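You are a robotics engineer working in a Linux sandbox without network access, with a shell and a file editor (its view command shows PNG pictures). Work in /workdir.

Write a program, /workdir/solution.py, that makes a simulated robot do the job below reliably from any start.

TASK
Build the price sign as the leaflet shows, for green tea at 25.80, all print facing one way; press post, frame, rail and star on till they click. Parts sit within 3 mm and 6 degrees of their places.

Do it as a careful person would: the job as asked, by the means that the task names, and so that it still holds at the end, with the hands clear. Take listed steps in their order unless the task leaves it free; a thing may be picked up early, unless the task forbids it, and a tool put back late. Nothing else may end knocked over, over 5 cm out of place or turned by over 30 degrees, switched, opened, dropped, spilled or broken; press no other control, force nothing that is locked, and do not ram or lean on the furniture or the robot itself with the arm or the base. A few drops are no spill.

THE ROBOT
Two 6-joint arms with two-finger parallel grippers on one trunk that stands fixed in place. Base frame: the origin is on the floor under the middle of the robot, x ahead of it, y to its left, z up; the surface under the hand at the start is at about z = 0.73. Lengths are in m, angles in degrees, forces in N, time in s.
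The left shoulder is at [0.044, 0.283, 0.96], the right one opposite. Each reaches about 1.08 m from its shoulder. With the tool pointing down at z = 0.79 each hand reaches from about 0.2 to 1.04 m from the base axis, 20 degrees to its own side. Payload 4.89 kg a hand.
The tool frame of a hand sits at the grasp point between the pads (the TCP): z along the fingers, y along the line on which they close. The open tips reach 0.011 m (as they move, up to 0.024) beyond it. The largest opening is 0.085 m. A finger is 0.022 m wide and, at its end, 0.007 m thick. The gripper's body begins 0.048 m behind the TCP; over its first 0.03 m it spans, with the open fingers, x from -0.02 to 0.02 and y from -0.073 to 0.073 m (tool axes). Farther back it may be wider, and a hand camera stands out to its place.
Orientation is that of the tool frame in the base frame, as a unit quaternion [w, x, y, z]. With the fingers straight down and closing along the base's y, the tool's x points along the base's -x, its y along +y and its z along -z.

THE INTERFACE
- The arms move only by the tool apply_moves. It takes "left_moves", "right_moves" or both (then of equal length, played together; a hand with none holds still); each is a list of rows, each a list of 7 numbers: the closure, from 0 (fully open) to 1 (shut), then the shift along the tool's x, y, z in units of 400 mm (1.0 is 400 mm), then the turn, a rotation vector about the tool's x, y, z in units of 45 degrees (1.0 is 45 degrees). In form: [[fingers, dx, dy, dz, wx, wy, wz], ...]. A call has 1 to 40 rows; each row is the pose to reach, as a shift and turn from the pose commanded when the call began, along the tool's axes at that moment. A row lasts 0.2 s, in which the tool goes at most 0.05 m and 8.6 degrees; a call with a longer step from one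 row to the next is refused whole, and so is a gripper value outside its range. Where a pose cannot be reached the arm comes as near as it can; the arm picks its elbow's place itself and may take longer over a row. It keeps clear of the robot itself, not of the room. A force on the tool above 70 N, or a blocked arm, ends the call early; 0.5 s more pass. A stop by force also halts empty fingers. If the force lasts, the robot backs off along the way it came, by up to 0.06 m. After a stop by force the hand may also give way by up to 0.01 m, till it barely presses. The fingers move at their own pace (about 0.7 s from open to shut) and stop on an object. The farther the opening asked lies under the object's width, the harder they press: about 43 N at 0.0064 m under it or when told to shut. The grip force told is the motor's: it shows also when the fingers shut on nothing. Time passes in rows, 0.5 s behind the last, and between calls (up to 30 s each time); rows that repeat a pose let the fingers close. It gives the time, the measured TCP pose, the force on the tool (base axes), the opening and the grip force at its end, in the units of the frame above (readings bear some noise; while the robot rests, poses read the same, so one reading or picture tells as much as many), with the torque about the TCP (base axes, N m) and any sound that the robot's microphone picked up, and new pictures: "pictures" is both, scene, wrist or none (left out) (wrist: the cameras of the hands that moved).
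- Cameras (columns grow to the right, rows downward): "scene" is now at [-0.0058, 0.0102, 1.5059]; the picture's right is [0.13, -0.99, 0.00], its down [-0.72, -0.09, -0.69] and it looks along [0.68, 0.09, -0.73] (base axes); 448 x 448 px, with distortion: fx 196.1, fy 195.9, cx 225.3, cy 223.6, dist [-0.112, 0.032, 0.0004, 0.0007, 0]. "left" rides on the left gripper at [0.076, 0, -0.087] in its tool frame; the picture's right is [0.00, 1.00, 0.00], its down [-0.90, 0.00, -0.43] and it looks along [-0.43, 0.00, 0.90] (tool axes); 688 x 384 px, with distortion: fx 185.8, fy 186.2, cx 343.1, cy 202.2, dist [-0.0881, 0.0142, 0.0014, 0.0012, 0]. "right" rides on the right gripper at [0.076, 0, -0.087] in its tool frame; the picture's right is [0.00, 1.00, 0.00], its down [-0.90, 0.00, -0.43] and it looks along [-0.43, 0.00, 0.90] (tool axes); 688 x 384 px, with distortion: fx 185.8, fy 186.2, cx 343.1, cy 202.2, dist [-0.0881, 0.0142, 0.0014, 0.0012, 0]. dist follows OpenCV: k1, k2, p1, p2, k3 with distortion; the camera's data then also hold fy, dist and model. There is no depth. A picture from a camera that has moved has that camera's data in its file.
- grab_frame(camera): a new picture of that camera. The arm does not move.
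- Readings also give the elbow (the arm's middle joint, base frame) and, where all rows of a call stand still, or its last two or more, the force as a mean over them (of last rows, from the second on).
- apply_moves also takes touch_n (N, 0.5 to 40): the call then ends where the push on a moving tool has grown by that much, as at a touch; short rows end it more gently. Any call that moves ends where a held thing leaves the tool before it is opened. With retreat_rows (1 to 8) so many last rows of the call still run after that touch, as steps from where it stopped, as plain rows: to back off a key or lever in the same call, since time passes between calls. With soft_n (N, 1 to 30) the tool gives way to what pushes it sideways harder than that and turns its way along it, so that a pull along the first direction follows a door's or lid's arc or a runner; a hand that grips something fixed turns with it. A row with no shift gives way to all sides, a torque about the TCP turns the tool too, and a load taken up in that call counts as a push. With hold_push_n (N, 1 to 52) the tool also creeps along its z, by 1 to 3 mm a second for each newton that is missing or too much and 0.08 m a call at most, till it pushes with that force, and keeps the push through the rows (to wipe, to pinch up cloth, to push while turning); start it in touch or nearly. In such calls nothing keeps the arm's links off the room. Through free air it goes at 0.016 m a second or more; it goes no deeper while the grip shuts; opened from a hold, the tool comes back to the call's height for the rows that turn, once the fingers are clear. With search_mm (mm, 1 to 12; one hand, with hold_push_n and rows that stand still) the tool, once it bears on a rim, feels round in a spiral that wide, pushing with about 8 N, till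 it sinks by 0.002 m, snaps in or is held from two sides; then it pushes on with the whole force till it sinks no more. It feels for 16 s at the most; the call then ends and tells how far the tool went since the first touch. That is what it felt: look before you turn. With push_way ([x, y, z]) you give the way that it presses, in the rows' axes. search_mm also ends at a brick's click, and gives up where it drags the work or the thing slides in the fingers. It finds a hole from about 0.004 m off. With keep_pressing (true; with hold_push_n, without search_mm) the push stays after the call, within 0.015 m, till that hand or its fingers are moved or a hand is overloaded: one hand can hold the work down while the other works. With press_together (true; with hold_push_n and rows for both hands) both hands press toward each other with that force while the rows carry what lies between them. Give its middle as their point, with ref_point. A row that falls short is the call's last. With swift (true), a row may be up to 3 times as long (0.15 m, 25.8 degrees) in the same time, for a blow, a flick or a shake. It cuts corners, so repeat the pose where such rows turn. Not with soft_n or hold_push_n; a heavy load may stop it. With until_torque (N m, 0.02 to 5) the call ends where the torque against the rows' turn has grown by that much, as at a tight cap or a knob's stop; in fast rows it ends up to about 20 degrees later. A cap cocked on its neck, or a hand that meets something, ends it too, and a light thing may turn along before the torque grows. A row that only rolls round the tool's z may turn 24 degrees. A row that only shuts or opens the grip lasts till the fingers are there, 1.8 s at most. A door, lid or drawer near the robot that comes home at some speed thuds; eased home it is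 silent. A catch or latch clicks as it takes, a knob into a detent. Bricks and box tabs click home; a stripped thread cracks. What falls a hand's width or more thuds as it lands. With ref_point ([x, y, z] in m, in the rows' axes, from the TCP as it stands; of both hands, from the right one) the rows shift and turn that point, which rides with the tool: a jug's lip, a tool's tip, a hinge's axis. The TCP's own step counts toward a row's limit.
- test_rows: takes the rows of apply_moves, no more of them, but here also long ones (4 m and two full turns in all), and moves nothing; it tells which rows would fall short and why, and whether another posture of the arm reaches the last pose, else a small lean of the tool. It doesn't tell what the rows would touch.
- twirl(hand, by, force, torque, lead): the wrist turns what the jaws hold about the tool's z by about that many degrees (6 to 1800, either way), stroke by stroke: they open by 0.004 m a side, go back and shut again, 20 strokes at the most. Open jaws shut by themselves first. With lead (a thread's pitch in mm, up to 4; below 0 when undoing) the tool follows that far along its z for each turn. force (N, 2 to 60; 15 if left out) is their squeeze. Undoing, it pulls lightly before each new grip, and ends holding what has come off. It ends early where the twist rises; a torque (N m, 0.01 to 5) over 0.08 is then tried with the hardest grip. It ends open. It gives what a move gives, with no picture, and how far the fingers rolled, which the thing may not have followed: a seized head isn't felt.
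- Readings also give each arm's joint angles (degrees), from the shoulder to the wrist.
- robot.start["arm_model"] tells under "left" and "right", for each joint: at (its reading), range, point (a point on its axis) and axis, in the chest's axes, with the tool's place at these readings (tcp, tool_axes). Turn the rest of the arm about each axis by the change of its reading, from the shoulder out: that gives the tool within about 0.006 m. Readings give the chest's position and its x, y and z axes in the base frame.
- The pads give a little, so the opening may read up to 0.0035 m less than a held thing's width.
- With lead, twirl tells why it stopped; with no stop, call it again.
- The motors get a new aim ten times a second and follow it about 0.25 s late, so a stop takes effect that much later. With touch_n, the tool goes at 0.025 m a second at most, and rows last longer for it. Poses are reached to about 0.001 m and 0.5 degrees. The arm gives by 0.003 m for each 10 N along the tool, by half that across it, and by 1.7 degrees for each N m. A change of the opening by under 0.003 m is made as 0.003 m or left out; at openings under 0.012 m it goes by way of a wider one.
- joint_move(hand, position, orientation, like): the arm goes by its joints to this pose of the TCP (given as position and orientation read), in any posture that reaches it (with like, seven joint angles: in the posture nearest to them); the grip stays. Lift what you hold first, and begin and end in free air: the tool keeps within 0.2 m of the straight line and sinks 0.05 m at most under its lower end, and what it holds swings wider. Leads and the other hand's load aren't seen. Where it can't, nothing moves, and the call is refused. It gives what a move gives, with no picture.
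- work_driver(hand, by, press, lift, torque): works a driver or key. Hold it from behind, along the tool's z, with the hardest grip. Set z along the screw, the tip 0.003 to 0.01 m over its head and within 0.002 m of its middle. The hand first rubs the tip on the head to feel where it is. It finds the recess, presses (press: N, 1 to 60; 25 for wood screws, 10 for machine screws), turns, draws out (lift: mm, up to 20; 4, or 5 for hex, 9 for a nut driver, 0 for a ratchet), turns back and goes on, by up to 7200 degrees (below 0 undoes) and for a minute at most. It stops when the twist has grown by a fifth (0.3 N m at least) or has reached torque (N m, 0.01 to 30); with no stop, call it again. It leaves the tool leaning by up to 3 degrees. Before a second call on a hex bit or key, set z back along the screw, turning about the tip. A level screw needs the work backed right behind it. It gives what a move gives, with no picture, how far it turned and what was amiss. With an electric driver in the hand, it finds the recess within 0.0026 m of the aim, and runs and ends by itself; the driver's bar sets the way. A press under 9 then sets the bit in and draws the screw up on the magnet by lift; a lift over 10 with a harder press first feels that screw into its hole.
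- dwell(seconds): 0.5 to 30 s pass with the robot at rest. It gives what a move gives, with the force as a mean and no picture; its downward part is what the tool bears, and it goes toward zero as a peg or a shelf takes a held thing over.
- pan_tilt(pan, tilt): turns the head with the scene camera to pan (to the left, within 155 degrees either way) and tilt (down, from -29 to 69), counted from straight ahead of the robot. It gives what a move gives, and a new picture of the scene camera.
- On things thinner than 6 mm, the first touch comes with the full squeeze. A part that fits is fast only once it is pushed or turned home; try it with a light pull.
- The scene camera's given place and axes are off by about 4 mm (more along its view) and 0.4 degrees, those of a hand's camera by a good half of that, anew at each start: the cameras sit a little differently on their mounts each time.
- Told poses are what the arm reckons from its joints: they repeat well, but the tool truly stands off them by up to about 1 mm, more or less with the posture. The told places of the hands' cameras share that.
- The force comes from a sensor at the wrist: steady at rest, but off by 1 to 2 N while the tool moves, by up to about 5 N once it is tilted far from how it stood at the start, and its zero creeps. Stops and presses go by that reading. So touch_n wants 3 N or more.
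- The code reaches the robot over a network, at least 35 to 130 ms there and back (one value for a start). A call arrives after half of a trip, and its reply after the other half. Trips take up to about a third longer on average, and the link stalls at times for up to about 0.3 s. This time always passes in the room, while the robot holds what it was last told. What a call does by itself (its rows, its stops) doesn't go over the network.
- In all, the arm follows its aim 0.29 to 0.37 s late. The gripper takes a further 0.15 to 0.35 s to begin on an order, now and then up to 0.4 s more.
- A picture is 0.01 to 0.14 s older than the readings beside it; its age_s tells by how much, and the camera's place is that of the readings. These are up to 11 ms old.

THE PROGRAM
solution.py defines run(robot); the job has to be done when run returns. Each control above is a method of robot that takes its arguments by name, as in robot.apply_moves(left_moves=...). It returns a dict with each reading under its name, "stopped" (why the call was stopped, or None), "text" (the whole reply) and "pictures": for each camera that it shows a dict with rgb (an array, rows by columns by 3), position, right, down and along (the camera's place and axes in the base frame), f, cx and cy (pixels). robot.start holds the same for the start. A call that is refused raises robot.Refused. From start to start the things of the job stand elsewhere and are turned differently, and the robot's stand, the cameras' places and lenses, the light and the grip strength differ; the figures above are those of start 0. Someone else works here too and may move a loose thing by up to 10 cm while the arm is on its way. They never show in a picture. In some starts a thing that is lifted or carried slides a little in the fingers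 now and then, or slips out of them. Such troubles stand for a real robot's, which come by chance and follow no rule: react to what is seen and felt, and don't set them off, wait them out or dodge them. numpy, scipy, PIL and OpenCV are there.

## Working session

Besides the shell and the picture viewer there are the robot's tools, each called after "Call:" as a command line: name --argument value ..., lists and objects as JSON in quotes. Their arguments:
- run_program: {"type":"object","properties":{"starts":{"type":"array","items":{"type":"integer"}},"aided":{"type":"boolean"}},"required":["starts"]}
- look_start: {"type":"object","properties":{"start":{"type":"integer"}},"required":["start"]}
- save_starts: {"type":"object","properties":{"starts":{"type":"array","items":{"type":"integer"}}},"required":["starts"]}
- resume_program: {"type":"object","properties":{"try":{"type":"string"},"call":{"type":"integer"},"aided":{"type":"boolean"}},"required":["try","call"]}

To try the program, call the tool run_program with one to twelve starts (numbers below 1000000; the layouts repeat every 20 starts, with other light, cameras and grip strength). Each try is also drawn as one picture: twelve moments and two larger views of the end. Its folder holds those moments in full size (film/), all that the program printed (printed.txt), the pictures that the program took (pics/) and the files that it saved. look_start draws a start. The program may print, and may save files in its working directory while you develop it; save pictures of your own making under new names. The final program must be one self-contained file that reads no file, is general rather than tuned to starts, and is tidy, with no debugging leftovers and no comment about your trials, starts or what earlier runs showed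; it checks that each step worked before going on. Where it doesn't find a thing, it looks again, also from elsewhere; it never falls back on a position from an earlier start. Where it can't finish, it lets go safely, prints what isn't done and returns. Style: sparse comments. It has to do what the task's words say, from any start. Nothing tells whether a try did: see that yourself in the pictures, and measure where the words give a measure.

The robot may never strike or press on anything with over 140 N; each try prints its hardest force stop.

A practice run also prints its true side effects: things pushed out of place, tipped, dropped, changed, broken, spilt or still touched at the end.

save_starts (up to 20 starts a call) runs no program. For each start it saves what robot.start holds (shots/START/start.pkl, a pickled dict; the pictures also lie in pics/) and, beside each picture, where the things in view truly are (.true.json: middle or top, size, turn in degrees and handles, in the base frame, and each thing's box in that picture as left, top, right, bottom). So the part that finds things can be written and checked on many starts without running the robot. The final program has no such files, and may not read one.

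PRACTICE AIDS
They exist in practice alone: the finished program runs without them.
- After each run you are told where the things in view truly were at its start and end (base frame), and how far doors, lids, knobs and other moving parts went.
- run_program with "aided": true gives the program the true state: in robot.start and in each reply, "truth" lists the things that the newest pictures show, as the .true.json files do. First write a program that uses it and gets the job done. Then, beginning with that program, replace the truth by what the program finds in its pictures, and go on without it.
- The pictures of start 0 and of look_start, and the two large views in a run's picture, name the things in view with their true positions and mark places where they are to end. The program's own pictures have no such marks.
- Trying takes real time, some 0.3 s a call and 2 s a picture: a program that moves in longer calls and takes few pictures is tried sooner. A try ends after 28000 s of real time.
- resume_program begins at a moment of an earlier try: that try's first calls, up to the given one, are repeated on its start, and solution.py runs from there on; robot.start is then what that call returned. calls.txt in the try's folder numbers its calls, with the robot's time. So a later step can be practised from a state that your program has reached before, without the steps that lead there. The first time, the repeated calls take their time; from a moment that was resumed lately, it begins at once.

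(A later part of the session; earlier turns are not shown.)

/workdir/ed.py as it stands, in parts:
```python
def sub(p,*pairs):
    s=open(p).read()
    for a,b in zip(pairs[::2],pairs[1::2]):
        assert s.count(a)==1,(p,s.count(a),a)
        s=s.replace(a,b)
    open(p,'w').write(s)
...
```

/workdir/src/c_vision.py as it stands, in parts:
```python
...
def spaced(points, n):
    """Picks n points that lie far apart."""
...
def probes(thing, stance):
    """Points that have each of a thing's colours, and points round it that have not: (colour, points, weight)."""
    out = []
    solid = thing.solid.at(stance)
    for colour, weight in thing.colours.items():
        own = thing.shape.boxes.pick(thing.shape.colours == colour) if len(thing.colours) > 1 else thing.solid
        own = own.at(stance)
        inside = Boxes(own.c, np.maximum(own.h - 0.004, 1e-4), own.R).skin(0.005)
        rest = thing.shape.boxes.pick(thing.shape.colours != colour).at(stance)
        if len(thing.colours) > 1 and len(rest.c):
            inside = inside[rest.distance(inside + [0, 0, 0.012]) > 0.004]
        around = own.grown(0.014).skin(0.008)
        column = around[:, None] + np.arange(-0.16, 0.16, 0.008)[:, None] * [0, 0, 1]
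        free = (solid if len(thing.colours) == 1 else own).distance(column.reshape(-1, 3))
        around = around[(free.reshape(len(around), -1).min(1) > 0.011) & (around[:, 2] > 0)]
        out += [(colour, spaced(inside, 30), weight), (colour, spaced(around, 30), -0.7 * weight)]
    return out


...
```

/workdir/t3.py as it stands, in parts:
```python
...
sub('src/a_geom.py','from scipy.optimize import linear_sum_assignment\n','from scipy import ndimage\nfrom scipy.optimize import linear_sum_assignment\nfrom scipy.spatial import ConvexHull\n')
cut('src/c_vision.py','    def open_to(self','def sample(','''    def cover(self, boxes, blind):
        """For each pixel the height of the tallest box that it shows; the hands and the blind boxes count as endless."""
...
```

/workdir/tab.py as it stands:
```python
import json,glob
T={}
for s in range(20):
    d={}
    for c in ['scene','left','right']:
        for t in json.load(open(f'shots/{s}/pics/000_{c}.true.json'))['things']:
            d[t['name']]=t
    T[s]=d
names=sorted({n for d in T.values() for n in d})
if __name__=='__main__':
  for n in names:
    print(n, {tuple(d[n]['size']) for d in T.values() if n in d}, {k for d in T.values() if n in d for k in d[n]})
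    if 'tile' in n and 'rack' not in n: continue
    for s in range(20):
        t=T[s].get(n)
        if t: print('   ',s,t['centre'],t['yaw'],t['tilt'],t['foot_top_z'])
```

```bash
cd /workdir; cat src/f_bench.py src/z_main.py
```

```text
# ---------------------------------------------------------------- finding the things

GLYPHS = {"0": "00000ff03ff83efc3c7c3c3c3c3c3c3c3c3c3c3c3c3c3c3c3c3c3c3c3c7c3e7c3ffc1ff807e00000",
          "2": "03c01ff03ff83ffc7c7c7c7c7c7c387c007c00f800f001e003c007800f001f003f003ffc3ffc3ffc",
          "3": "03c01ff83ffc3f7c3e3c003c007c01fc01f801f8007c003c3c3c3c3c3c7c3e7c1ff80ff000000000",
          "5": "1ff83ffc3ffc3e003c003e003ff03ff83efc1c7c003c003c003c3c3c3c3c3e3c3ffc1ff80ff00000",
          "6": "00000ff01ff83ef83c7c3c383c003c003fe03ff83ffc3cfc3c7c3c3c3c3c3c3c3e7c1ff81ff003c0",
          "8": "00000ff81ff83f7c3e3c3c3c3c7c1efc1ff81ff83f7c3e3c3c3c3c3c3c3c3c7c3efc1ff80ff00000",
          "9": "01801ff03ff83ef83c7c7c7c7c7c7c7c7e7c3ffc3ffc0ffc007c007c3c7c3c783ff83ff00fe00000"}
SEEN, FOUND = 0.3, 0.45


def digit_scores(view, T):
    """How well the front of a tile at T matches each digit."""
    x, z = np.meshgrid((np.arange(48) - 23.5) * 0.75, 34.5 - (np.arange(50) - 24.5))
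    rgb = sample(view.rgb, view.project(apply(T, np.stack([x, np.full_like(x, -3), z], -1) * MM))) + 3
    ink = ramp(rgb[..., 1] / rgb[..., 0], 0.85, 0.2).astype(np.float32)
    scores = []
    for code in GLYPHS.values():
        bits = np.unpackbits(np.frombuffer(bytes.fromhex(code), np.uint8)).reshape(20, 16)
        glyph = cv2.GaussianBlur(np.kron(bits, np.ones((2, 2))).astype(np.float32), (0, 0), 1.0)
        scores.append(cv2.matchTemplate(ink, glyph, cv2.TM_CCOEFF_NORMED).max())
    return np.array(scores)


def arrow_contrast(views, T, others):
    """How much brighter the place of the foot's arrow is than the plate opposite."""
    points = apply(T, np.array([(0, -42, 8.6), (0, 42, 8.6)]) * MM)
    total = 0.0
    for v in views:
        uv = v.project(points)
        if v.within(uv).all() and (Boxes.join([others, v.hidden]).hits(v.T[:3, 3], points) > 1).all():
            total -= np.diff(sample(v.rgb, uv).mean(1))[0]
    return total


class Bench(Rig):
    """Finds the things on the table and keeps track of them."""

    def measure_table(self):
        x, y = np.arange(0.1, 1.3, 0.005), np.arange(-0.9, 1.0, 0.005)
        points = np.stack(np.meshgrid(x, y, [TABLE], indexing="ij"), -1)[:, :, 0]
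        scene = self.look("scene")
        top = likeness(sample(scene.rgb, scene.project(points)), "table") > 0.5
        top = cv2.morphologyEx(top.astype(np.uint8), cv2.MORPH_OPEN, np.ones((5, 5)))
        rows, columns = np.flatnonzero(top.sum(1) > 50), np.flatnonzero(top.sum(0) > 30)
        if not len(rows) or not len(columns):
            raise Trouble("the table is not in view")
        self.area = np.array([x[rows[[0, -1]]], y[columns[[0, -1]]]])
        near, far, right, left = self.area.ravel() / MM
        self.room = Boxes.spans([(near - 10, far, right, left, 600, TABLE / MM), (far + 10, far + 300, -900, 900, 0, 2000),
                                 (0, far, left + 10, left + 300, 0, 2000), (near, far, right - 90, right - 400, 0, 1100)])

    def overview(self, again=0):
        """Pictures of the whole table from both hands."""
        near, middle = self.area[0, 0], self.area[1].mean()
        views = []
        for hand in HANDS:
            s = SIDE[hand]
            for x, y, z, yaw, pitch in ((0.13, 0.22, 1.06, 0, 42), (0.33, 0.3, 1.14, 0, 18), (0.4, 0.22, 1.14, -80, 15)):
                for back in np.arange(0, 0.2, 0.02):
                    eye = (near + x - back, middle + s * (y - 0.08 * again), z)
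                    T = aimed(eye, 0, s * (yaw + 25 * again), pitch)
                    if self.arms[hand].solve(T) is not None:
                        views += self.glance(hand, T)
                        break
            self.park(hand)
        return views

    def reaches(self, hand, T):
        try:
            if T is not None:
                self.travel(hand, T)
        except Trouble:
            return False
        return T is not None

    def glance(self, hand, T):
        """A list of the one picture taken from T; empty if the hand cannot get there."""
        return [self.look(hand)] if self.reaches(hand, T) else []

    def search(self, name, views, area=None, thing=None, stances=None, skip=(), loose=False):
        """Looks for a thing in these pictures, if it is loose in any attitude. Gives its pose, or None."""
        thing, skip = thing or THINGS[name], [name, *skip]
        scenery = [(THINGS[n], T) for n, T in self.poses.items() if n not in skip and not self.holder(n)]
        survey = Survey(views, self.area if area is None else area, self.area, scenery)
        guesses = survey.candidates(thing, stances or thing.stances, thing.headings, 6)
        if loose and name not in ("foot", "post"):
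            for colour in [*thing.colours] + ["bright"] * (name == "yuan"):
                guesses += survey.tumbled(thing, colour, 6)
        known, found = self.standing(skip), [(0.0, None)]
        for score, T in guesses:
            T, quality = fit(thing.shape, T, views, leeway(8, 8, 3, 2, 2, 5) if not loose else leeway(5, 5, 4, 6, 6, 6), known)
            found.append((0.6 * score + mean(quality), T))
        score, T = max(found, key=lambda f: f[0])
        self.scores = np.round([f[0] for f in found[1:]], 2)
        if score < FOUND:
            return None
        if name == "foot" and arrow_contrast(views, T, Boxes.join([known, thing.solid.pick([1]).at(T)])) < 0:
            T = T @ turn("z", 180)
        return T

    def survey(self):
        for hand in HANDS:
            self.park(hand)
        self.measure_table()
        names = ["leaflet", "frame", "full rack", "card rack", "rail", "foot", "card", "star", "star rack", "post",
                 "frame rest"]
        views = []
        for again in range(3):
            views += self.overview(again)
            for name in names:
                T = None if name in self.poses else self.search(name, views)
                if T is not None:
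                    self.poses[name] = T
            if len(self.poses) == len(names):
                return
        missing = [name for name in names if name not in self.poses and name not in ("leaflet", "star rack", "frame rest")]
        if missing:
            raise Trouble("not found on the table: " + ", ".join(missing))

    def middle(self, name):
        return apply(self.poses[name], THINGS[name].skin.mean(0))

    def refit(self, name, views, spread=leeway(5, 5, 3, 2, 2, 4), start=None):
        """Sharpens a thing's pose. Gives how well the pictures bear it out, or 0 if one of them does not."""
        thing, others = THINGS[name], self.standing([name], True)
        T, quality = fit(thing.shape, self.poses[name] if start is None else start, views, spread, others, 10.0)
        level = thing.at_rest(T)
        if level is not None:
            level, steady = fit(thing.shape, level, views, leeway(3, 3, 0.3, 0.2, 0.2, 3), others, 6.0)
            if mean(steady) > mean(quality) - 0.06:
                T, quality = level, steady
        if mean(quality) < SEEN or np.any(quality < 0.6 * SEEN):
            return 0.0
        self.poses[name] = T
        return mean(quality)

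    def calibrate(self, hand):
        """Finds how the camera sits on its hand, from pictures of the foot taken all round."""
        s, centre = SIDE[hand], self.middle("foot")
        views = []
        for yaws, pitch in (((-90, -70), 55), ((-150, -130), 30), ((0, -20), 45), ((80, 60, 40), 25)):
            views += self.glance(hand, self.vantage(hand, centre, 0.2, s * np.array(yaws), pitch))
        foot, shape = self.poses["foot"], THINGS["foot"].shape
        items = [(v, shape, lambda x, v=v: inv(v.tool @ MOUNT @ twist(x[6:])) @ foot @ twist(x[:6])) for v in views]
        x, quality = adjust(items, np.r_[leeway(5, 5, 0.05, 0.02, 0.02, 3), leeway(2, 2, 3, 0.25, 0.25, 0.25)],
                            self.standing(["foot"], True), 12.0)
        if len(views) < 3 or not np.all(quality > SEEN):
            return False
        self.mount[hand], self.poses["foot"] = MOUNT @ twist(x[6:]), foot @ twist(x[:6])
        if arrow_contrast(views, self.poses["foot"], THINGS["foot"].solid.pick([1]).at(foot)) < 0:
            self.poses["foot"] = self.poses["foot"] @ turn("z", 180)
        return True

    def read_tiles(self, again):
        """Tells the tiles in their rack apart by their print."""
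        rack = self.poses["full rack"]
        hand, yaw = self.nearest_hand("full rack"), heading(rack) + 90
        views = []
        for x in (-70, 70):
            target = apply(rack @ mm(x, 30, 80), (0, 0, 0))
            views += self.glance(hand, self.vantage(hand, target, 0.2, (yaw, yaw + 15, yaw - 15), 50 - 6 * again))
        if not views or not self.refit("full rack", views):
            return False
        rack = self.poses["full rack"]
        unread = [slot for slot in RACK_SLOTS if slot[3] is None]
        scores = np.array([np.max([digit_scores(v, rack @ mm(*slot[:3])) for v in views], axis=0) for slot in unread])
        slots, digits = linear_sum_assignment(-scores)
        if scores[slots, digits].min() < 0.6:
            return False
        self.slots = {list(GLYPHS)[d]: unread[s] for s, d in zip(slots, digits)}
        self.slots.update({slot[3]: slot for slot in RACK_SLOTS if slot[3]})
        self.place_rack(self.poses.pop("full rack"))
        return True

    def place_rack(self, T):
        self.poses["tile rack"] = T
        self.poses.update({mark: T @ mm(*slot[:3]) for mark, slot in self.slots.items()})

    def nearest_hand(self, name):
        return "left" if self.middle(name)[1] > 0 else "right"

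    def look_round(self, centre, again=0):
        """Pictures of a patch of the table from several sides."""
        free = [h for h in HANDS if not self.held[h]]
        hand = max(free, key=lambda h: SIDE[h] * centre[1])
        if not self.held[OTHER[hand]]:
            self.park(OTHER[hand])
        self.fingers(hand, OPEN)
        outward = np.degrees(np.arctan2(centre[1] - 0.4 * SIDE[hand], centre[0]))
        views = []
        for yaw, pitch in ((0, 40), (60, 25), (-60, 25)) if not again else ((25, 10), (110, 30), (-110, 30)):
            yaws = outward + yaw * np.array([1, 0.7, 0.4])
            views += self.glance(hand, self.vantage(hand, [*centre[:2], TABLE + 0.03], 0.34, yaws, pitch))
        return views

    def find_again(self, name):
        """Finds a loose thing that is not where it was, and what stands round it."""
        centre = self.middle(name)
        area, views = centre[:2, None] + [-0.15, 0.15], []
        for again in range(3):
            views += self.look_round(centre, again) if again < 2 else self.overview()
            holder = {"card": "card rack", "star": "star rack", "frame": "frame rest"}.get(name)
            if name in self.slots:
                rack = tile_rack(self.slots.values())
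                around = self.middle("tile rack")[:2, None] + [-0.15, 0.15]
                T = self.search("tile rack", views, around, rack, skip=self.slots)
                if T is not None:
                    self.place_rack(T)
                    if self.refit(name, views):
                        return
            elif THINGS[name].stances:
                T = self.search(name, views, area if again < 2 else None, skip=[holder])
                if T is not None:
                    self.poses[name] = T
                    if holder in self.poses and not self.refit(holder, views):
                        T = self.search(holder, views, area)
                        self.poses[holder] = self.poses[holder] if T is None else T
                    return
        raise Trouble(f"the {name} is lost")


def run(robot):
    job = Job(robot)
    try:
        job.build()
    except (Trouble, robot.Refused) as trouble:
        missing = [step.name for step in STEPS if step.name not in job.built]
        print(f"Stopped: {trouble}. Not fitted: {', '.join(missing)}.")
    job.clear_hands()
```

```bash
cd /workdir; cat src/g_job.py
```

```text
# ---------------------------------------------------------------- the job

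class Grip:
    """A way to hold a part: the tool's pose in the part's frame, and the width between the pads.
    With a roll the hand comes in askew, and the pads turn the part as they close."""

    def __init__(self, tips, width, tilt=0, flip=0, cost=0.0, axes=np.eye(4), final=True, roll=0):
        self.width, self.final, self.cost = width * MM, final, cost
        ends = mm(*tips) @ axes @ turn("y", tilt) @ DOWN @ turn("z", 180 * flip)
        self.T = ends @ shift(z=-tip(self.width))
        self.approach = ends @ shift(z=-0.003) @ turn("x", roll) @ shift(z=0.003 - tip(self.width))


def make_grips():
    def family(tips, width, tilts=(0, 12, -12, 24, -24), cost=0.0, **more):
        x, y, z = tips
        return [Grip((x, y, z + 11 * abs(np.sin(np.radians(t)))), width, t, flip, cost + abs(t) / 20, **more)
                for t in tilts for flip in (0, 1)]

    grips = {"foot": family((0, 0, 16), 30.7) + family((0, 0, 16), 30.7, axes=turn("z", 90)),
             "post": [Grip((8 - 11 * np.cos(np.radians(t)), 0, 52), 20, -t, flip, abs(t - 45) / 20 + 0.3 * (1 - flip))
                      for t in (45, 35, 55, 65) for flip in (0, 1)],
             "frame": family((0, 14, 68), 15.2),
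             "card": family((0, 0, 38), 4),
             "rail": family((0, 0, 4), 23),
             "star": family((0, 0, 36), 6)}
    grips["post"] += [Grip((7 - 11 * abs(np.cos(np.radians(t))), 0, z), 20, -t, flip, abs(t - 90) / 20 + abs(z - 40) / 30,
                           final=False) for t in (90, 70, 110) for z in (40, 20, 60) for flip in (0, 1)]
    for roll in (8, -8, 15, -15):
        grips["rail"] += family((0, 0, 4 + abs(roll) / 4), 23, (0,), abs(roll) / 12, roll=roll)
    for mark in PRICE:
        grips[mark] = [g for x in (0, 8, -8) if mark != "." or x == 0
                       for g in family((x, 0, 40), 6, (0, 10, -10), abs(x) / 20)]
    return grips


class Step:
    """Where a part goes on the first of its guides, how deep it goes in, and whether it clicks."""

    def __init__(self, name, guides, place, depth, clicks=False, turns=(0,)):
        self.name, self.guides, self.depth, self.clicks = name, guides, depth * MM, clicks
        self.places = [place @ turn("z", a) for a in turns]


def make_steps():
    tiles = [Step(mark, ["frame"], mm(x, -16, 24), 18.5) for mark, x in zip(PRICE, (TILE_EDGES[1:] + TILE_EDGES[:-1]) / 2)]
    return [Step("post", ["foot"], mm(z=12), 21, True, (0, 90, 180, 270)),
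            Step("frame", ["foot", "post"], mm(z=72), 16, True),
            *sorted(tiles, key=lambda step: step.name != "."),
            Step("card", ["frame"], mm(0, 14, 87.5), 58.5),
            Step("rail", ["frame"], mm(0, 14, 136.5), 10, True, (0, 180)),
            Step("star", ["frame", "rail"], mm(0, 14, 151.5), 12, True)]


GRIPS, STEPS = make_grips(), make_steps()
BACK_OFF = 0.05


class Handler(Bench):
    """Takes loose things and sets them down."""

    def opening(self, hand, name, grip, T):
        """The opening with which the hand can close in on a part at T, or None."""
        goal = T @ grip.approach
        if self.arms[hand].solve(goal) is None or self.gauge(hand, grip.width, [name])(goal) < 0.0005:
            return None
        for spare in (0.02, 0.011):
            width = min(grip.width + spare, OPEN)
            if THINGS[name].solid.distance(apply(grip.approach, hand_boxes(width).skin(0.006))).min() < 0.003:
                continue
            clearance = self.gauge(hand, width, [name])
            if all(clearance(goal @ shift(z=-d)) > 0.001 + d / 12 for d in (0.0, 0.015, 0.03, BACK_OFF)):
                return width
        return None

    def fits_in(self, hand, name, grip, T, rise):
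        """Whether the hand can lower a part to T from this far above and let go of it."""
        clearance = self.gauge(hand, grip.width + 0.008, [name], loaded=False)
        goal = T @ grip.T
        return (all(clearance(raised(goal, d)) > 0.001 for d in np.linspace(0, rise, 4))
                and clearance(goal @ shift(z=-BACK_OFF)) > 0.001)

    def strain(self, hand, T):
        q = self.arms[hand].solve(T)
        if q is None:
            return np.inf
        return -SIDE[hand] * T[1, 3] * 2 + 0.15 * abs(q[5]) + 0.4 * abs(q[4] - np.pi / 2) + max(0.7 - q[2], 0)

    def plan(self, name, T, targets, rise, final=True):
        """The easiest hand, grip and opening for taking a part from T straight to one of the targets."""
        options = [(g.cost + self.strain(h, T @ g.approach) + self.strain(h, P @ g.T), h, g, P)
                   for h in HANDS for g in GRIPS[name] if g.final or not final for P in targets]
        for cost, hand, grip, target in sorted(options, key=lambda o: o[0]):
            if np.isfinite(cost) and self.arms[hand].solve(raised(T @ grip.approach, 0.04)) is not None:
                width = self.opening(hand, name, grip, T)
                if width and self.fits_in(hand, name, grip, target, rise):
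                    return hand, grip, width
        return None

    def close_up(self, name, hand):
        """Looks at a part from near by, from its front if it can."""
        self.fingers(hand, OPEN)
        centre, T = self.middle(name), self.poses[name]
        outward = np.degrees(np.arctan2(centre[1] - 0.4 * SIDE[hand], centre[0]))
        back = T[:3, 1]
        facing = outward + wrap(2 * (np.degrees(np.arctan2(back[1], back[0])) - outward)) / 2 * (abs(back[2]) < 0.7)
        yaws = sorted(facing + np.arange(-60, 61, 20), key=lambda a: abs(a - facing) + 0.7 * abs(a - outward))
        distance = 0.17 + 0.5 * np.ptp(THINGS[name].skin, axis=0).max() / 2
        views = self.glance(hand, self.vantage(hand, centre, distance, yaws, 38))
        found = [(self.refit(name, views), self.poses[name])]
        if name == "frame":
            for y in (0, 14):
                found += [(self.refit(name, views, start=T @ mm(y=y) @ turn("z", 180) @ mm(y=-y)) - 0.05, self.poses[name])]
        quality, self.poses[name] = max(found, key=lambda f: f[0])
        if not quality > 0:
            raise Trouble(f"the {name} is not where it was")
        if name in GLYPHS and name in self.slots:
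            scores = digit_scores(views[0], self.poses[name])
            if scores[list(GLYPHS).index(name)] < scores.max() - 0.05:
                raise Trouble(f"another tile stands in the place of the {name}")
        return views

    def take(self, name, hand, grip, width, views):
        self.fingers(hand, width)
        self.travel(hand, self.poses[name] @ grip.approach @ shift(z=-BACK_OFF))
        if not self.refit(name, views + [self.look(hand)], leeway(2, 2, 2, 1.5, 1.5, 2)):
            raise Trouble(f"the {name} is not where it was")
        goal = self.poses[name] @ grip.approach
        self.line(hand, goal @ shift(z=-BACK_OFF + 0.01))
        self.line(hand, goal, 0.005, touch_n=6)
        if apart(self.tool[hand], goal)[0] < 0.003:
            self.fingers(hand, 0.0)
            if -0.004 < self.width[hand] - grip.width < 0.003:
                self.held[hand] = (name, grip.T @ twist(untwist(inv(goal) @ self.tool[hand]) * [1, 0, 1, 0, 1, 0]))
                self.slots.pop(name, None)
                self.line(hand, raised(self.tool[hand], 0.035), 0.01)
                return
            self.fingers(hand, width)
        self.line(hand, goal @ shift(z=-BACK_OFF))
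        raise Trouble(f"the grip on the {name} missed")

    def let_go(self, hand):
        name = self.held[hand][0]
        self.poses[name] = self.carried(hand)
        self.held[hand] = None
        self.fingers(hand, self.width[hand] + 0.009)
        self.line(hand, self.tool[hand] @ shift(z=-BACK_OFF), 0.015)

    def set_down(self, hand, target):
        name, grip = self.held[hand]
        self.travel(hand, raised(target @ grip, 0.04))
        self.line(hand, raised(target @ grip, 0.022), 0.01)
        self.line(hand, raised(target @ grip, -0.008), 0.004, touch_n=6)
        self.let_go(hand)
        self.poses[name] = target

    def free_spots(self, name):
        """Poses on open parts of the table for a thing that keeps its present side up, the nearest first."""
        thing, T = THINGS[name], self.poses[name]
        stance = min(thing.stances, key=lambda S: np.linalg.norm(S[2, :3] - T[2, :3]) + S[2, 3])
        stance = shift(*-apply(stance, thing.skin.mean(0))[:2]) @ stance
        spots = np.stack(np.meshgrid(np.arange(max(self.area[0, 0] + 0.12, 0.36), 0.76, 0.02),
                                     np.arange(-0.36, 0.37, 0.02), [TABLE + 0.02]), -1).reshape(-1, 3)
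        radius = np.ptp(thing.skin, axis=0).max() / 2
        room = np.minimum(self.standing([name]).distance(spots) - radius, 0.07)
        cost = np.linalg.norm(spots - self.middle(name), axis=1) * 0.1 - room
        chosen = []
        for spot in spots[np.argsort(cost)]:
            if len(chosen) < 5 and all(np.linalg.norm(spot - other) > 0.07 for other in chosen):
                chosen.append(spot)
        return [shift(x, y, TABLE) @ turn("z", yaw) @ stance for x, y, _ in chosen for yaw in (180, 90, -90, 135, -135, 0)]

    def fetch(self, name, targets, rise):
        """Gets a part into a hand that can bring it to a target, if need be by way of another place on the table."""
        direct = lambda T: self.plan(name, T, targets, rise)
        for _ in range(2):
            plan = direct(self.poses[name])
            views = self.close_up(name, plan[0] if plan else self.nearest_hand(name))
            self.home[name] = self.poses[name]
            plan = direct(self.poses[name])
            if plan:
                self.take(name, *plan, views)
                return plan[0]
            for spot in self.free_spots(name) if THINGS[name].stances else ():
                plan = direct(spot) and self.plan(name, self.poses[name], [spot], 0.03, final=False)
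                if plan:
                    self.take(name, *plan, views)
                    self.set_down(plan[0], spot)
                    break
        raise Trouble(f"no way to take the {name}")


class Job(Handler):
    """Puts the sign together."""

    def site(self):
        """A free place for the sign, where both hands reach it and see its two faces."""
        others = self.standing(["foot"])
        room = Boxes.spans([(-130, 130, -75, 75, 20, 100)]).skin(0.02)
        places = [shift(x, y, TABLE) @ turn("z", 180) for x in np.arange(max(self.area[0, 0] + 0.13, 0.38), 0.6, 0.01)
                  for y in np.arange(-0.1, 0.16, 0.01)]
        return max(places, key=lambda T: min(others.distance(apply(T, room)).min(), 0.07)
                   - 0.1 * abs(T[1, 3] - 0.02) - 0.1 * abs(T[0, 3] - 0.45))

    def set_foot(self):
        site = self.site()
        if np.any(np.array(apart(self.poses["foot"], site)) > (0.02, 10)):
            self.set_down(self.holder("foot") or self.fetch("foot", [site], 0.04), site)
        for hand in HANDS:
            self.fingers(hand, OPEN)
            if not self.calibrate(hand):
                raise Trouble("the foot is not where it was")
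            self.park(hand)
        self.built.append("foot")

    def find_sign(self):
        name = "frame" if "frame" in self.built else "foot"
        before, centre, views = self.poses[name], self.middle(name), []
        for again in range(2):
            views += self.look_round(centre, again)
            T = self.search(name, views, centre[:2, None] + [-0.15, 0.15], stances=[shift(z=before[2, 3] - TABLE)],
                            skip=self.built)
            if T is not None:
                for part in self.built:
                    self.poses[part] = T @ inv(before) @ self.poses[part]
                return
        raise Trouble("the sign is lost")

    def witness(self, hand, target, beside, again):
        """Puts the free hand where its camera sees the sign from its own side."""
        s = SIDE[hand]
        self.fingers(hand, OPEN)
        across = wrap(2 * (heading(self.poses["foot"]) + 90 + 90 * s)) / 2 - 90 * s
        yaws = across + s * np.roll([0, 20, -20, 40, 60], -again)
        for pitch in (60, 45):
            if self.reaches(hand, self.vantage(hand, target, 0.25, yaws, pitch, beside)):
                return
        raise Trouble("no view of the sign")

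    def aligner(self, step, hand):
        """A function that measures the held part and the sign together, with both hands' cameras."""
        sign, grip = {name: self.poses[name] for name in self.built}, self.held[hand][1]
        pivot = pose(self.middle(step.guides[0]))
        pads = shift(z=tip(self.width[hand]) - 0.008)
        moved = lambda x: pivot @ twist(x[:6]) @ inv(pivot)
        slid = lambda x: pads @ twist(x[6:12]) @ inv(pads) @ inv(grip)
        level = 0.2 if step.guides[0] == "foot" else 0.7
        spread = np.r_[leeway(3, 3, 1.5, level, level, 2), leeway(4, 0.5, 5, 0.5, 2, 0.5), leeway(1, 1, 2, 0.15, 0.15, 0.15)]
        last = np.zeros(18)

        def align():
            own, other = self.look(hand), self.look(OTHER[hand])
            tool, items = self.tool[hand], []
            for view, camera in ((own, lambda x: inv(own.T)), (other, lambda x: inv(other.T @ twist(x[12:])))):
                items.append((view, THINGS[step.name].shape, lambda x, c=camera: c(x) @ tool @ slid(x)))
                items += [(view, THINGS[n].shape, lambda x, c=camera, T=sign[n]: c(x) @ moved(x) @ T) for n in step.guides]
            others = self.standing(step.guides, True)
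            x, quality = adjust(items, spread, others, 10.0, last.copy())
            if not quality[len(items) // 2] > 0.55:
                for down, tilt in ((10, 0), (-10, 0), (18, 0), (0, 8), (0, -8), (8, 8), (8, -8)):
                    guess = np.r_[x[:6], leeway(0, 0, down, 0, tilt, 0), x[12:]]
                    x, quality = max((x, quality), adjust(items, spread, others, 10.0, guess), key=lambda f: f[1][len(items) // 2] + 0.3 * mean(f[1]))
            part, *guides = quality[len(items) // 2:]
            if not np.nanmax(guides + [0]) > SEEN:
                raise SignMoved("the sign is not where it was")
            if not part > SEEN:
                raise Trouble(f"the {step.name} does not show in the hand")
            last[:] = x
            self.poses.update({name: moved(x) @ T for name, T in sign.items()})
            self.held[hand] = (step.name, inv(slid(x)))

        return align

    def clicked(self):
        return any("snap" in sound or "click" in sound for sound in self.heard)

    def push(self, hand, force, **options):
        self.follow(hand, [self.tool[hand]] * 4, hold_push_n=force, push_way=(-self.tool[hand][2, :3]).tolist(), **options)

    def press_home(self, hand, forces):
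        """Pushes harder and harder till it clicks."""
        height = self.tool[hand][2, 3]
        for force in forces:
            if not self.clicked() and self.tool[hand][2, 3] > height - 0.005:
                self.push(hand, force)

    def insert(self, step, hand, again):
        """Lowers the held part into its place and lets go of it there."""
        name, guide = step.name, step.guides[0]
        place = min(step.places, key=lambda P: self.strain(hand, self.poses[guide] @ P @ self.held[hand][1]))
        seat = lambda: self.poses[guide] @ place
        above = lambda height: raised(seat() @ self.held[hand][1], height)
        short = lambda: self.tool[hand][2, 3] - above(0)[2, 3]
        top = max(apply(self.poses[n], THINGS[n].skin)[:, 2].max() for n in self.built)
        self.travel(hand, above(max(step.depth, top - seat()[2, 3]) + 0.02))
        target = apply(raised(seat(), step.depth + 0.01), THINGS[name].skin.mean(0))
        self.witness(OTHER[hand], target, above(step.depth / 2), again)
        align = self.aligner(step, hand)
        align()
        self.heard.clear()
        for attempt in range(3):
            for _ in range(3):
                self.line(hand, above(max(short(), step.depth + 0.006)), 0.01)
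                self.line(hand, above(step.depth + 0.006), 0.02)
                before = above(0)
                align()
                if np.all(np.array(apart(before, above(0))) < (0.002, 1.5)):
                    break
            self.settle(hand, above(step.depth + 0.004))
            touched = self.line(hand, above(-0.004), 0.003, touch_n=6)
            self.note("touch", step, hand, above(0))
            if touched and short() > 0.0035 and attempt:
                self.push(hand, 10, search_mm=3 + attempt)
                self.note("search", step, hand, above(0))
            if touched and short() < 0.0035:
                break
            self.line(hand, raised(self.tool[hand], step.depth + 0.006 - short()), 0.006)
        else:
            raise Trouble(f"the {name} does not go in")
        if step.clicks:
            self.press_home(hand, (15, 22) if name == "post" else (15, 22, 32, 42, 50))
            self.note("pushed", step, hand, above(0))
        self.let_go(hand)
        self.poses[name] = self.poses[guide] @ step.places[0]

    def press_on_top(self, name):
        """Presses a part that sits in its place home, with the shut fingers."""
        top = self.poses[name] @ (mm(0, 0, 22) if name == "frame" else shift(z=THINGS[name].skin[:, 2].max()))
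        options = [(h, top @ DOWN @ shift(z=-tip(0)) @ turn("z", a)) for h in HANDS for a in (0, 90, 180, 270)]
        options = [(h, T) for h, T in options if self.gauge(h, 0.0)(raised(T, 0.01)) > 0.002]
        if options:
            hand, T = min(options, key=lambda o: self.strain(*o))
            self.fingers(hand, 0.0)
            self.travel(hand, raised(T, 0.02))
            if self.line(hand, raised(T, -0.005), 0.003, touch_n=6):
                self.press_home(hand, (25, 35, 45, 52))
            self.line(hand, raised(T, 0.04))

    def shows(self, name, view):
        """Whether a picture shows a part in its place on the sign."""
        quality = fit(THINGS[name].shape, self.poses[name], [view], leeway(1, 1, 1, 2, 2, 1),
                      self.standing([name], True), 4.0)[1]
        return not quality[0] < SEEN

    def mount_part(self, step, again):
        targets = [self.poses[step.guides[0]] @ place for place in step.places]
        hand = self.holder(step.name) or self.fetch(step.name, targets, step.depth + 0.02)
        self.insert(step, hand, again)
        if not self.shows(step.name, self.look(OTHER[hand])):
            raise Trouble(f"the {step.name} did not stay in its place")
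        if step.clicks and not self.clicked():
            self.press_on_top(step.name)
            if not self.clicked():
                raise Trouble(f"the {step.name} has not clicked")
        self.built.append(step.name)

    def persist(self, name, action):
        """Tries a step several times, each time finding anew what was not where it should be."""
        lost = None
        for again in range(6):
            try:
                if isinstance(lost, SignMoved):
                    self.find_sign()
                elif lost and not self.holder(name):
                    self.find_again(name)
                return action(again)
            except (Trouble, self.robot.Refused) as trouble:
                lost = trouble
        raise Trouble(lost)

    def sort_tiles(self, again):
        if not self.read_tiles(again):
            raise Trouble("the tiles cannot be read")

    def build(self):
        if not self.poses:
            self.survey()
            self.persist("foot", lambda again: self.set_foot())
            self.persist("full rack", self.sort_tiles)
        for step in STEPS:
            if step.name not in self.built:
                self.persist(step.name, lambda again: self.mount_part(step, again))

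    def clear_hands(self):
        for hand in HANDS:
            if self.held[hand]:
                self.set_down(hand, self.home[self.held[hand][0]])
        for hand in HANDS:
            self.park(hand)
```

```bash
cd /workdir; cat dbg.py dev.py t4.py ed.py build.sh lg.sh; ls runs | tail -30
```

```text
# ================= development only =================
import pickle as _pk, time as _tm, base64 as _b64, zlib as _zl, traceback as _tb
np.set_printoptions(precision=2, suppress=True, linewidth=200)
_D = dict(n=0, calls=0, job=None, t0=_tm.time(), truth={})
_NAMES={'foot':'sign foot','post':'sign post','frame':'sign frame','rail':'top rail','card':'green tea card','star':'orange star','full rack':'tile rack','tile rack':'tile rack','star rack':'post rack','card rack':'card rack','frame rest':'frame rest',
 '2':'figure two tile','5':'figure five tile','8':'figure eight tile','0':'figure zero tile','3':'figure three tile','6':'figure six tile','9':'figure nine tile','.':'point tile','yuan':'white currency tile'}
def LOG(*a):
    with open('log.txt', 'a') as f: print('[%d]' % _D['calls'], *a, file=f)
def _six(T): return untwist(T) * np.r_[[1e3] * 3, [57.3] * 3]
def _state(j): return {k: v for k, v in vars(j).items() if k not in ('robot', 'arms', 'reply', 'heard', 'room')} | {'room': vars(j.room)}
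def _plain(o):
    if isinstance(o, View): return ('View', getattr(o, 'n', -1))
    return o
class _Robot:
    def __init__(s, r): s.r, s.start, s.Refused = r, r.start, r.Refused
    def __getattr__(s, k):
        def call(**kw):
            _D['calls'] += 1
            try: out = getattr(s.r, k)(**kw)
            except s.Refused as e:
                LOG('REFUSED', k, e); raise
            for t in out.get('truth') or []:
                if isinstance(t, dict):
                    o = _D['truth'].get(t['name'])
                    if o and np.abs(np.array(o['centre']) - t['centre']).max() > 0.004 and t['name'] not in [_NAMES[h[0]] for h in _D['job'].held.values() if h]:
                        LOG('TRUTH moved', t['name'], o['centre'], o['yaw'], '->', t['centre'], t['yaw'], t['tilt'])
                    _D['truth'][t['name']] = t
            extra = {a: b for a, b in out.items() if 'hear' in a and b}
            if (out.get('stopped') and 'as was asked' not in out['stopped']) or any(extra.values()) or 'short' in out['text'] or 'search_mm' in kw:
                LOG('   reply', {a: b for a, b in kw.items() if 'moves' not in a}, out['stopped'], [l for l in out['text'].split('\n') if l.split(':')[0] not in out][:3], extra)
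            _D['last'] = out
            return out
        return call
def _wrap(cls, name, after=None, before=None):
    old = getattr(cls, name)
    def new(self, *a, **k):
        if before: before(self, *a, **k)
        try: r = old(self, *a, **k)
        except Trouble as e:
            LOG('TROUBLE in', name, e); raise
        if after: after(self, r, *a, **k)
        return r
    setattr(cls, name, new)
def _view(self, v, camera, picture):
    v.n = _D['n']; _D['n'] += 1
    d = dict(vars(v), hidden=vars(v.hidden), rgb=None, raw=cv2.imencode('.png', picture['rgb'])[1], gains=np.median(self.tints[camera], axis=0) if self.tints[camera] else 1.0,
             poses=dict(self.poses), held=dict(self.held), tools=dict(self.tool), call=_D['calls'])
    with open('views.pkl', 'ab') as f: _pk.dump(d, f)
_wrap(Rig, 'view', _view)
_adjust = adjust
def adjust(items, *a, **k):
    x, q = _adjust(items, *a, **k)
    names = [next((n for n, t in THINGS.items() if t.shape is s), '?') for _, s, _ in items]
    if not _D.get('quiet'):
        LOG('  fit', ' '.join('%s@%d:%.2f' % (n, v.n, k) for n, (v, _, _), k in zip(names, items, q)), *(np.round(c * np.r_[[1e3] * 3, [57.3] * 3], 1) for c in x.reshape(-1, 6)))
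    with open('fits.pkl', 'ab') as f: _pk.dump([(v.n, n, g(0 * x), g(x)) for n, (v, _, g) in zip(names, items)], f)
    _D['q'] = q
    return x, q
def _where(j, name, T=None):
    if T is None and name not in j.poses: return 'none'
    T = j.poses[name] if T is None else T; b = THINGS[name].solid; c = apply(T, ((b.c - b.h).min(0) + (b.c + b.h).max(0)) / 2)
    t = _D['truth'].get(_NAMES.get(name))
    return '%s yaw %.1f lean %.1f' % (np.round(c * 1e3, 1), heading(T), lean(T)) + (' truth %s %s' % (t['centre'], t['yaw']) if t else '')
_wrap(Bench, 'search', lambda s, r, name, *a, **k: (_D.update(quiet=0), LOG('search', name, getattr(s, 'scores', ''), _where(s, name, r) if r is not None else None)), lambda s, *a, **k: _D.update(quiet=1))
_wrap(Bench, 'refit', lambda s, r, name, *a, **k: LOG('refit', name, '%.2f' % r, _where(s, name)))
_wrap(Bench, 'calibrate', lambda s, r, h: LOG('calibrate', h, r, _where(s, 'foot')))
_wrap(Bench, 'read_tiles', lambda s, r, h: LOG('read', r, [(m, np.round(s.poses[m][:2, 3], 2)) for m in PRICE if m in s.poses]))
_wrap(Job, 'take', lambda s, r, name, hand, g, w, *a, **k: LOG('took', name, hand, 'cost %.2f open %.0f' % (g.cost, w * 1e3), 'width %.1f' % (s.width[hand] * 1e3), s.force[hand]))
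for _n in 'travel insert close_up fetch find_again find_sign set_foot sort_tiles'.split(): _wrap(Job, _n)
_wrap(Job, 'shows', lambda s, r, name, *a: LOG('shows', name, r, _where(s, name)))
def _save(j, tag):
    LOG('=====', tag, 'robot t', j.reply.get('time'), 'real %.0f' % (_tm.time() - _D['t0']))
    _pk.dump((_D['calls'], _D['n'], _state(j)), open('state_%s.pkl' % tag, 'wb'))
_wrap(Job, 'mount_part', None, lambda s, step, again: _save(s, step.name + ('_%d' % again if again else '')))
def _note(self, what, step, hand, goal):
    LOG(what, step.name, 'off goal', (self.tool[hand][:3, 3] - goal[:3, 3]) * 1e3, 'force', self.force[hand], 'width %.1f' % (self.width[hand] * 1e3), bool(self.reply['stopped']))
Job.note = _note
def _restore(j):
    if not RESUME: return False
    _D['calls'], _D['n'], st = _pk.loads(_zl.decompress(_b64.b64decode(RESUME)))
    room = st.pop('room'); vars(j).update(st); vars(j.room).update(room); j.read(j.robot.start)
    return True
_init = Rig.__init__
def _newinit(self, robot):
    _init(self, _Robot(robot)); _D['job'] = self; _restore(self)
Rig.__init__ = _newinit
_run = run
def run(robot):
    try: _run(robot)
    except Exception:
        LOG(_tb.format_exc()); print(_tb.format_exc()[-600:])
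    _save(_D['job'], 'end')
import glob,pickle,json,time,sys
src=''.join(open(f).read() for f in sorted(glob.glob('/workdir/src/[a-y]_*.py')))
exec(compile(src,'src','exec'),globals())
np.set_printoptions(precision=4,suppress=True,linewidth=170)
def q2T(p,q): return pose(p,Rotation.from_quat([q[1],q[2],q[3],q[0]]).as_matrix())
def picT(p):
    u,_,vt=np.linalg.svd(np.array([p['right'],p['down'],p['along']]).T); return pose(p['position'],u@vt)
def ldv(f,hand='left',corr=np.eye(4)):
    d=pickle.load(open(f,'rb')); p=d['pic']; l=d['last']
    tool=q2T(l[hand+'_position'],l[hand+'_orientation'])
    hid=hand_boxes(l[hand+'_width'],False).at(tool) if 'hand_boxes' in globals() else None
    v=View(p,picT(p)@corr,hand,tool,hid); v.raw=p['rgb']; v.truth=d['truth']; return v
def draw(v,things,sc=3,crop=None,gam=0.7,boxes=None,pad=15,sets=None):
    im=cv2.resize((255*(getattr(v,'raw',v.rgb)/255.)**gam).astype(np.uint8),None,fx=sc,fy=sc,interpolation=cv2.INTER_CUBIC)
    al=[]
    for s,T in things:
        e=Edges(v,s,inv(v.T)@T,Boxes(),2); al.append(e.uv)
        _,w=e.match(np.zeros(len(e.p)),0.7) if len(e.p) else (0,[])
        for uv,o,ww in zip(e.uv,e.outline,w):
            cv2.circle(im,tuple(np.round(((uv+.5)*sc-.5)*8).astype(int)),8,((0,255,255) if o else (255,255,0)) if ww>0.25 else (0,0,255),-1,cv2.LINE_AA,3)
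    if boxes is not None:
        for c,h,R in zip(boxes.c,boxes.h,boxes.R):
            for k in range(3):
                t,a,b=np.roll(np.eye(3),-k,axis=0)
                for n in (a+b,a-b,b-a,-a-b):
                    P=c+(h*(n+np.linspace(-1,1,12)[:,None]*t))@R.T
                    P=P[apply(inv(v.T),P)[:,2]>0.01]
                    if len(P)>1: cv2.polylines(im,[np.clip((v.project(P)+.5)*sc-.5,-9000,9000).astype(np.int32)],False,(255,0,255),1)
    if crop=='auto':
        a=np.concatenate(al)
        crop=[*np.maximum(a.min(0)-pad,0),*(a.max(0)+pad)] if len(a) else None
    if crop is not None: im=im[int(crop[1]*sc):int(crop[3]*sc),int(crop[0]*sc):int(crop[2]*sc)]
    return im
def sheet(ims,name='a',W=1600):
    rows=[[]]
    for i in ims:
        i=i[:,:W]
        if sum(j.shape[1]+4 for j in rows[-1])+i.shape[1]>W and rows[-1]: rows.append([])
        rows[-1].append(i)
    out=[]
    for r in rows:
        H=max(i.shape[0] for i in r)+4; a=np.hstack([cv2.copyMakeBorder(i,0,H-i.shape[0],0,4,0) for i in r]); out.append(a)
    W=max(a.shape[1] for a in out)
    cv2.imwrite(f'/workdir/v/{name}.png',np.vstack([cv2.copyMakeBorder(a,0,0,0,W-a.shape[1],0) for a in out])[:,:,::-1])
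def edge_report(shape,items,minn=6):
    # per straight edge: best shift along its two normals, in mm
    keys={}
    for v,C in items:
        e=Edges(v,shape,C,Boxes(),3)
        if not len(e.p): continue
        g,w=e.match(np.zeros(len(e.p)),1.2)
        for j,i in enumerate(e.index):
            p=shape.p[i]; t=shape.t[i]; k=(tuple(np.round((p-t*(p@t))*1000,1)+0.),tuple(np.round(t,2)+0.))
            J=[((v.pixels(apply(C,p+1e-3*n))-e.uv[j])@e.n[j]) for n in (shape.n1[i],shape.n2[i])]
            keys.setdefault(k,[shape.n1[i],shape.n2[i],[]])[2].append((*J,g[j],w[j]))
    for k,(n1,n2,r) in sorted(keys.items(),key=lambda a:(a[0][1],a[0][0])):
        r=np.array(r); w=r[:,3]
        if w.sum()<minn: continue
        H=r[:,:2].T@(r[:,:2]*w[:,None])+np.eye(2)*0.3; d=np.linalg.solve(H,r[:,:2].T@(w*r[:,2])); sd=np.sqrt(np.diag(np.linalg.inv(H)))*0.6
        print('xyz'[int(np.argmax(np.abs(k[1])))],np.array(k[0]),'->',np.round(np.array(k[0])+d[0]*n1+d[1]*n2,1),'sd',np.round(np.abs(sd[0]*n1+sd[1]*n2),1),'n',int(w.sum()),'/',len(w))
def rect(v,T,ax,val,ur,vr,res=0.25,gam=0.7,tick=10,flip=False):
    # plane of T's frame: ax = 'xz' etc, the third coordinate = val (mm)
    a=np.arange(ur[0],ur[1],res); b=np.arange(vr[1],vr[0],-res)
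    P=np.full((len(b),len(a),3),float(val)); P[...,'xyz'.index(ax[0])]=a[None]; P[...,'xyz'.index(ax[1])]=b[:,None]
    m=v.project(apply(T,P*MM)).astype(np.float32)
    im=cv2.remap((255*(getattr(v,'raw',v.rgb)/255.)**gam).astype(np.uint8),m[...,0],m[...,1],cv2.INTER_CUBIC)
    if tick:
        for u in np.arange(np.ceil(ur[0]/tick)*tick,ur[1],tick):
            x=int(round((u-ur[0])/res))
            if u%(2*tick)==0 or tick/res>30: cv2.putText(im,'%d'%u,(x-8,10),0,0.35,(255,255,0),1)
            for w in np.arange(np.ceil(vr[0]/tick)*tick,vr[1],tick):
                y=int(round((vr[1]-w)/res)); cv2.drawMarker(im,(x,y),(0,255,255),0,3)
        for w in np.arange(np.ceil(vr[0]/tick)*tick,vr[1],tick): cv2.putText(im,'%d'%w,(0,int((vr[1]-w)/res)+3),0,0.35,(255,255,0),1)
    return im
def rawfit(shape,T,vs,spread=[.003]*3+[.02]*3,reach=8,others=None):
    x,q,C,_=adjust([(v,shape,(lambda x,v=v: inv(v.T)@T@twist(x))) for v in vs],spread,others,reach); return T@twist(x),q
def mkview(d):
    v=View.__new__(View); v.__dict__.update(d); b=Boxes(); b.__dict__.update(d['hidden']); v.hidden=b; v.rgb=v.rgb.astype(np.float32); return v
def ldsurvey(f):
    vs,ext=pickle.load(open(f,'rb')); return [mkview(d) for d in vs],ext
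NAMES={'foot':'sign foot','post':'sign post','frame':'sign frame','rail':'top rail','card':'green tea card','star':'orange star','full rack':'tile rack','tile rack':'tile rack','star rack':'post rack','card rack':'card rack','frame rest':'frame rest',
 '2':'figure two tile','5':'figure five tile','8':'figure eight tile','0':'figure zero tile','3':'figure three tile','6':'figure six tile','9':'figure nine tile','.':'point tile','yuan':'white currency tile'}
def centre(name,T):
    b=THINGS[name].solid; lo,hi=(b.c-b.h).min(0),(b.c+b.h).max(0); return apply(T,(lo+hi)/2)
def _stream(f):
    with open(f,'rb') as h:
        while True:
            try: yield pickle.load(h)
            except EOFError: return
class _Views(dict):
    def __getitem__(s,n):
        d=dict.__getitem__(s,n)
        if isinstance(d,dict):
            raw=cv2.imdecode(d['raw'],1); d=mkview(dict(d,raw=raw,rgb=cv2.GaussianBlur((raw*d['gains']).astype(np.float32),(0,0),0.6))); s[n]=d
        return d
def ldrun(d): return _Views({v['n']:v for v in _stream(f'/workdir/runs/{d}/views.pkl')})
def ldfits(d): return list(_stream(f'/workdir/runs/{d}/fits.pkl'))
def ldjob(d,tag,start=None):
    class R: pass
    R.start=pickle.load(open(f'/workdir/shots/{int(d.split("start")[1])%20}/start.pkl','rb'))
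    j=Job(R); _,_,st=pickle.load(open(f'/workdir/runs/{d}/state_{tag}.pkl','rb')); room=st.pop('room'); vars(j).update(st); vars(j.room).update(room); return j
def six(T): return np.round(untwist(T)*np.r_[[1e3]*3,[57.3]*3],2)
def showfit(run,ns,sc=3,name='a',pad=25,which=-1):
    V=ldrun(run); F=ldfits(run); ims=[]
    for n in ns:
        fs=[f for f in F if any(i[0]==n for i in f)]
        v=V[n]
        ims.append(draw(v,[(THINGS[nm].shape,v.T@C) for k,nm,_,C in fs[which] if k==n],sc,'auto',pad=pad) if fs else draw(v,[],1))
    sheet(ims,name)
# survey regression on recorded views
exec(open('dev.py').read())
from tab import T as TR
import re
from multiprocessing import Pool
names=["leaflet", "frame", "full rack", "card rack", "rail", "foot", "card", "star", "star rack", "post", "frame rest"]
NAMES['leaflet']='price sign leaflet'
def go(run):
    V=ldrun(run); j=ldjob(run,'post'); j.poses={}; j.slots={}; j.held={h:None for h in HANDS}
    log=open(f'runs/{run}/log.txt').read()
    c=int(re.search(r'\[(\d+)\] search',log).group(1)); views=[V[n] for n in V if V[n].hand!='scene' and dict.__getitem__(V,n).call<=c]
    out=[]; t=time.time()
    for n in names:
        T=j.search(n,views); m=re.search(r'search %s .*truth (\[.*?\]) (\S+)'%n,log)
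        tr=TR[int(run.split('start')[1])%20].get(NAMES[n])
        p=np.array(eval(m.group(1))) if m else (np.array(tr['centre']) if tr else None)
        if T is not None: j.poses[n]=T
        s=np.sort(j.scores)[::-1]
        out.append('%s %.2f %s'%(n.replace(' r','R')[:6],s[0],'NONE' if T is None else ('%.0f'%(np.linalg.norm((centre(n,T)-p)[:2])*1e3) if p is not None else '%.0fdeg'%heading(T))))
    return run[-2:].replace('t','')+': '+' | '.join(out)+' %.0fs'%(time.time()-t)
runs=sys.argv[1:] or ['012_start1','012_start9']+[f'013_start{s}' for s in (0,2,3,4,5,6,7,10,12,15,17,18)]
with Pool(2) as p:
    for r in p.imap(go,runs): print(r,flush=True)
def sub(p,*pairs):
    s=open(p).read()
    for a,b in zip(pairs[::2],pairs[1::2]):
        assert s.count(a)==1,(p,s.count(a),a)
        s=s.replace(a,b)
    open(p,'w').write(s)
def cut(p,a,b,new):
    s=open(p).read(); i=s.index(a); k=s.index(b,i) if b else len(s); open(p,'w').write(s[:i]+new+s[k:])
#!/bin/bash
# build.sh final | build.sh [state.pkl]
cd /workdir
cat src/[a-z]_*.py > solution.py
[ "$1" = final ] && exit
python3 - "$1" >> solution.py <<'P'
import sys,zlib,base64,pickle
f=sys.argv[1]
print('\nRESUME=%r'%(base64.b64encode(zlib.compress(open(f,'rb').read())).decode() if f else ''))
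if f: print('call',pickle.load(open(f,'rb'))[0],file=sys.stderr)
P
cat dbg.py >> solution.py
#!/bin/bash
# lg.sh run-dir-glob pattern
for d in /workdir/runs/$1; do echo "## $(basename $d)"; grep -E "$2" $d/log.txt | cut -c1-${3:-200}; done
006_start17
007_start3
009_start0
009_start1
009_start2
009_start3
009_start4
009_start5
009_start6
009_start7
009_start8
009_start9
010_start8
011_start8
012_start1
012_start2
012_start3
012_start9
013_start0
013_start10
013_start12
013_start15
013_start17
013_start18
013_start2
013_start3
013_start4
013_start5
013_start6
013_start7
```

```bash
cd /workdir; cp -r src /tmp/src_bak_1; export OMP_NUM_THREADS=1
python3 - <<'E'
from ed import *
sub('src/c_vision.py','''        out += [(colour, spaced(inside, 30), weight), (colour, spaced(around, 30), -0.7 * weight)]
''','''        out += [(colour, spaced(p, 30), w) for p, w in ((inside, weight), (around, -0.7 * weight)) if len(p)]
''')
E
time python3 t4.py 2>&1 | tail -20
```

```text
1: leafle 0.89 -88deg | frame 0.98 3 | fullRa 0.94 2 | cardRa 0.70 3 | rail 0.98 3 | foot 1.28 3 | card 0.49 25 | star 0.86 3 | starRa 1.03 4 | post 0.91 5 | frameR 0.98 3 18s
9: leafle 0.98 -92deg | frame 1.17 1 | fullRa 1.07 2 | cardRa 0.82 1 | rail 1.28 2 | foot 1.28 1 | card 0.41 NONE | star 0.93 3 | starRa 1.24 3 | post 0.97 1 | frameR 0.62 2 19s
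0: leafle 0.93 -92deg | frame 1.11 4 | fullRa 0.91 2 | cardRa 0.74 6 | rail 1.14 4 | foot 1.17 3 | card 0.42 NONE | star 0.90 4 | starRa 1.00 2 | post 0.92 4 | frameR 0.64 4 17s
2: leafle 1.06 -90deg | frame 1.19 2 | fullRa 1.07 1 | cardRa 0.80 2 | rail 1.31 3 | foot 1.35 2 | card 0.49 24 | star 0.82 0 | starRa 1.12 1 | post 1.04 2 | frameR 0.65 3 17s
3: leafle 0.77 -89deg | frame 1.00 0 | fullRa 1.06 2 | cardRa 0.79 1 | rail 1.12 2 | foot 1.18 2 | card 0.57 26 | star 0.80 2 | starRa 1.13 -90deg | post 0.93 2 | frameR 0.67 2 17s
4: leafle 0.84 -91deg | frame 1.07 5 | fullRa 1.15 3 | cardRa 0.68 2 | rail 1.21 1 | foot 1.35 2 | card 0.51 26 | star 0.95 2 | starRa 1.15 1 | post 1.01 2 | frameR 0.93 2 17s
5: leafle 1.10 -90deg | frame 1.12 1 | fullRa 1.10 2 | cardRa 0.83 1 | rail 1.19 2 | foot 1.30 2 | card 0.53 25 | star 1.01 2 | starRa 1.19 4 | post 0.96 4 | frameR 1.12 1 17s
6: leafle 0.84 -90deg | frame 1.07 3 | fullRa 0.98 2 | cardRa 0.78 4 | rail 1.08 3 | foot 1.33 5 | card 0.54 24 | star 0.83 3 | starRa 1.07 4 | post 0.93 5 | frameR 0.59 4 18s
7: leafle 0.89 -91deg | frame 1.18 2 | fullRa 1.11 1 | cardRa 0.83 1 | rail 1.22 1 | foot 1.27 3 | card 0.47 26 | star 0.99 2 | starRa 1.25 2 | post 1.02 2 | frameR 0.66 3 16s
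10: leafle 0.82 -88deg | frame 0.98 3 | fullRa 0.91 5 | cardRa 0.65 3 | rail 0.98 4 | foot 1.09 3 | card 0.34 NONE | star 0.96 5 | starRa 1.05 4 | post 0.79 3 | frameR 0.51 6 19s
12: leafle 1.02 16 | frame 1.13 1 | fullRa 1.07 3 | cardRa 0.79 1 | rail 1.30 1 | foot 1.30 1 | card 0.40 NONE | star 0.91 3 | starRa 1.24 2 | post 0.92 1 | frameR 1.00 1 17s
15: leafle 0.74 -90deg | frame 1.05 2 | fullRa 1.03 4 | cardRa 0.83 2 | rail 1.22 3 | foot 1.18 3 | card 0.52 22 | star 0.96 3 | starRa 1.18 2 | post 0.95 3 | frameR 1.04 0 16s
17: leafle 0.73 -91deg | frame 0.93 3 | fullRa 0.97 4 | cardRa 0.74 1 | rail 1.16 2 | foot 1.27 1 | card 0.45 24 | star 0.84 6 | starRa 1.05 5 | post 0.77 8 | frameR 1.08 2 16s
18: leafle 0.89 -90deg | frame 1.10 3 | fullRa 0.98 3 | cardRa 0.64 4 | rail 1.10 2 | foot 1.25 4 | card 0.54 26 | star 0.92 4 | starRa 1.09 3 | post 0.80 4 | frameR 0.66 3 16s
real	2m9.946s
user	3m57.903s
sys	0m12.864s
```

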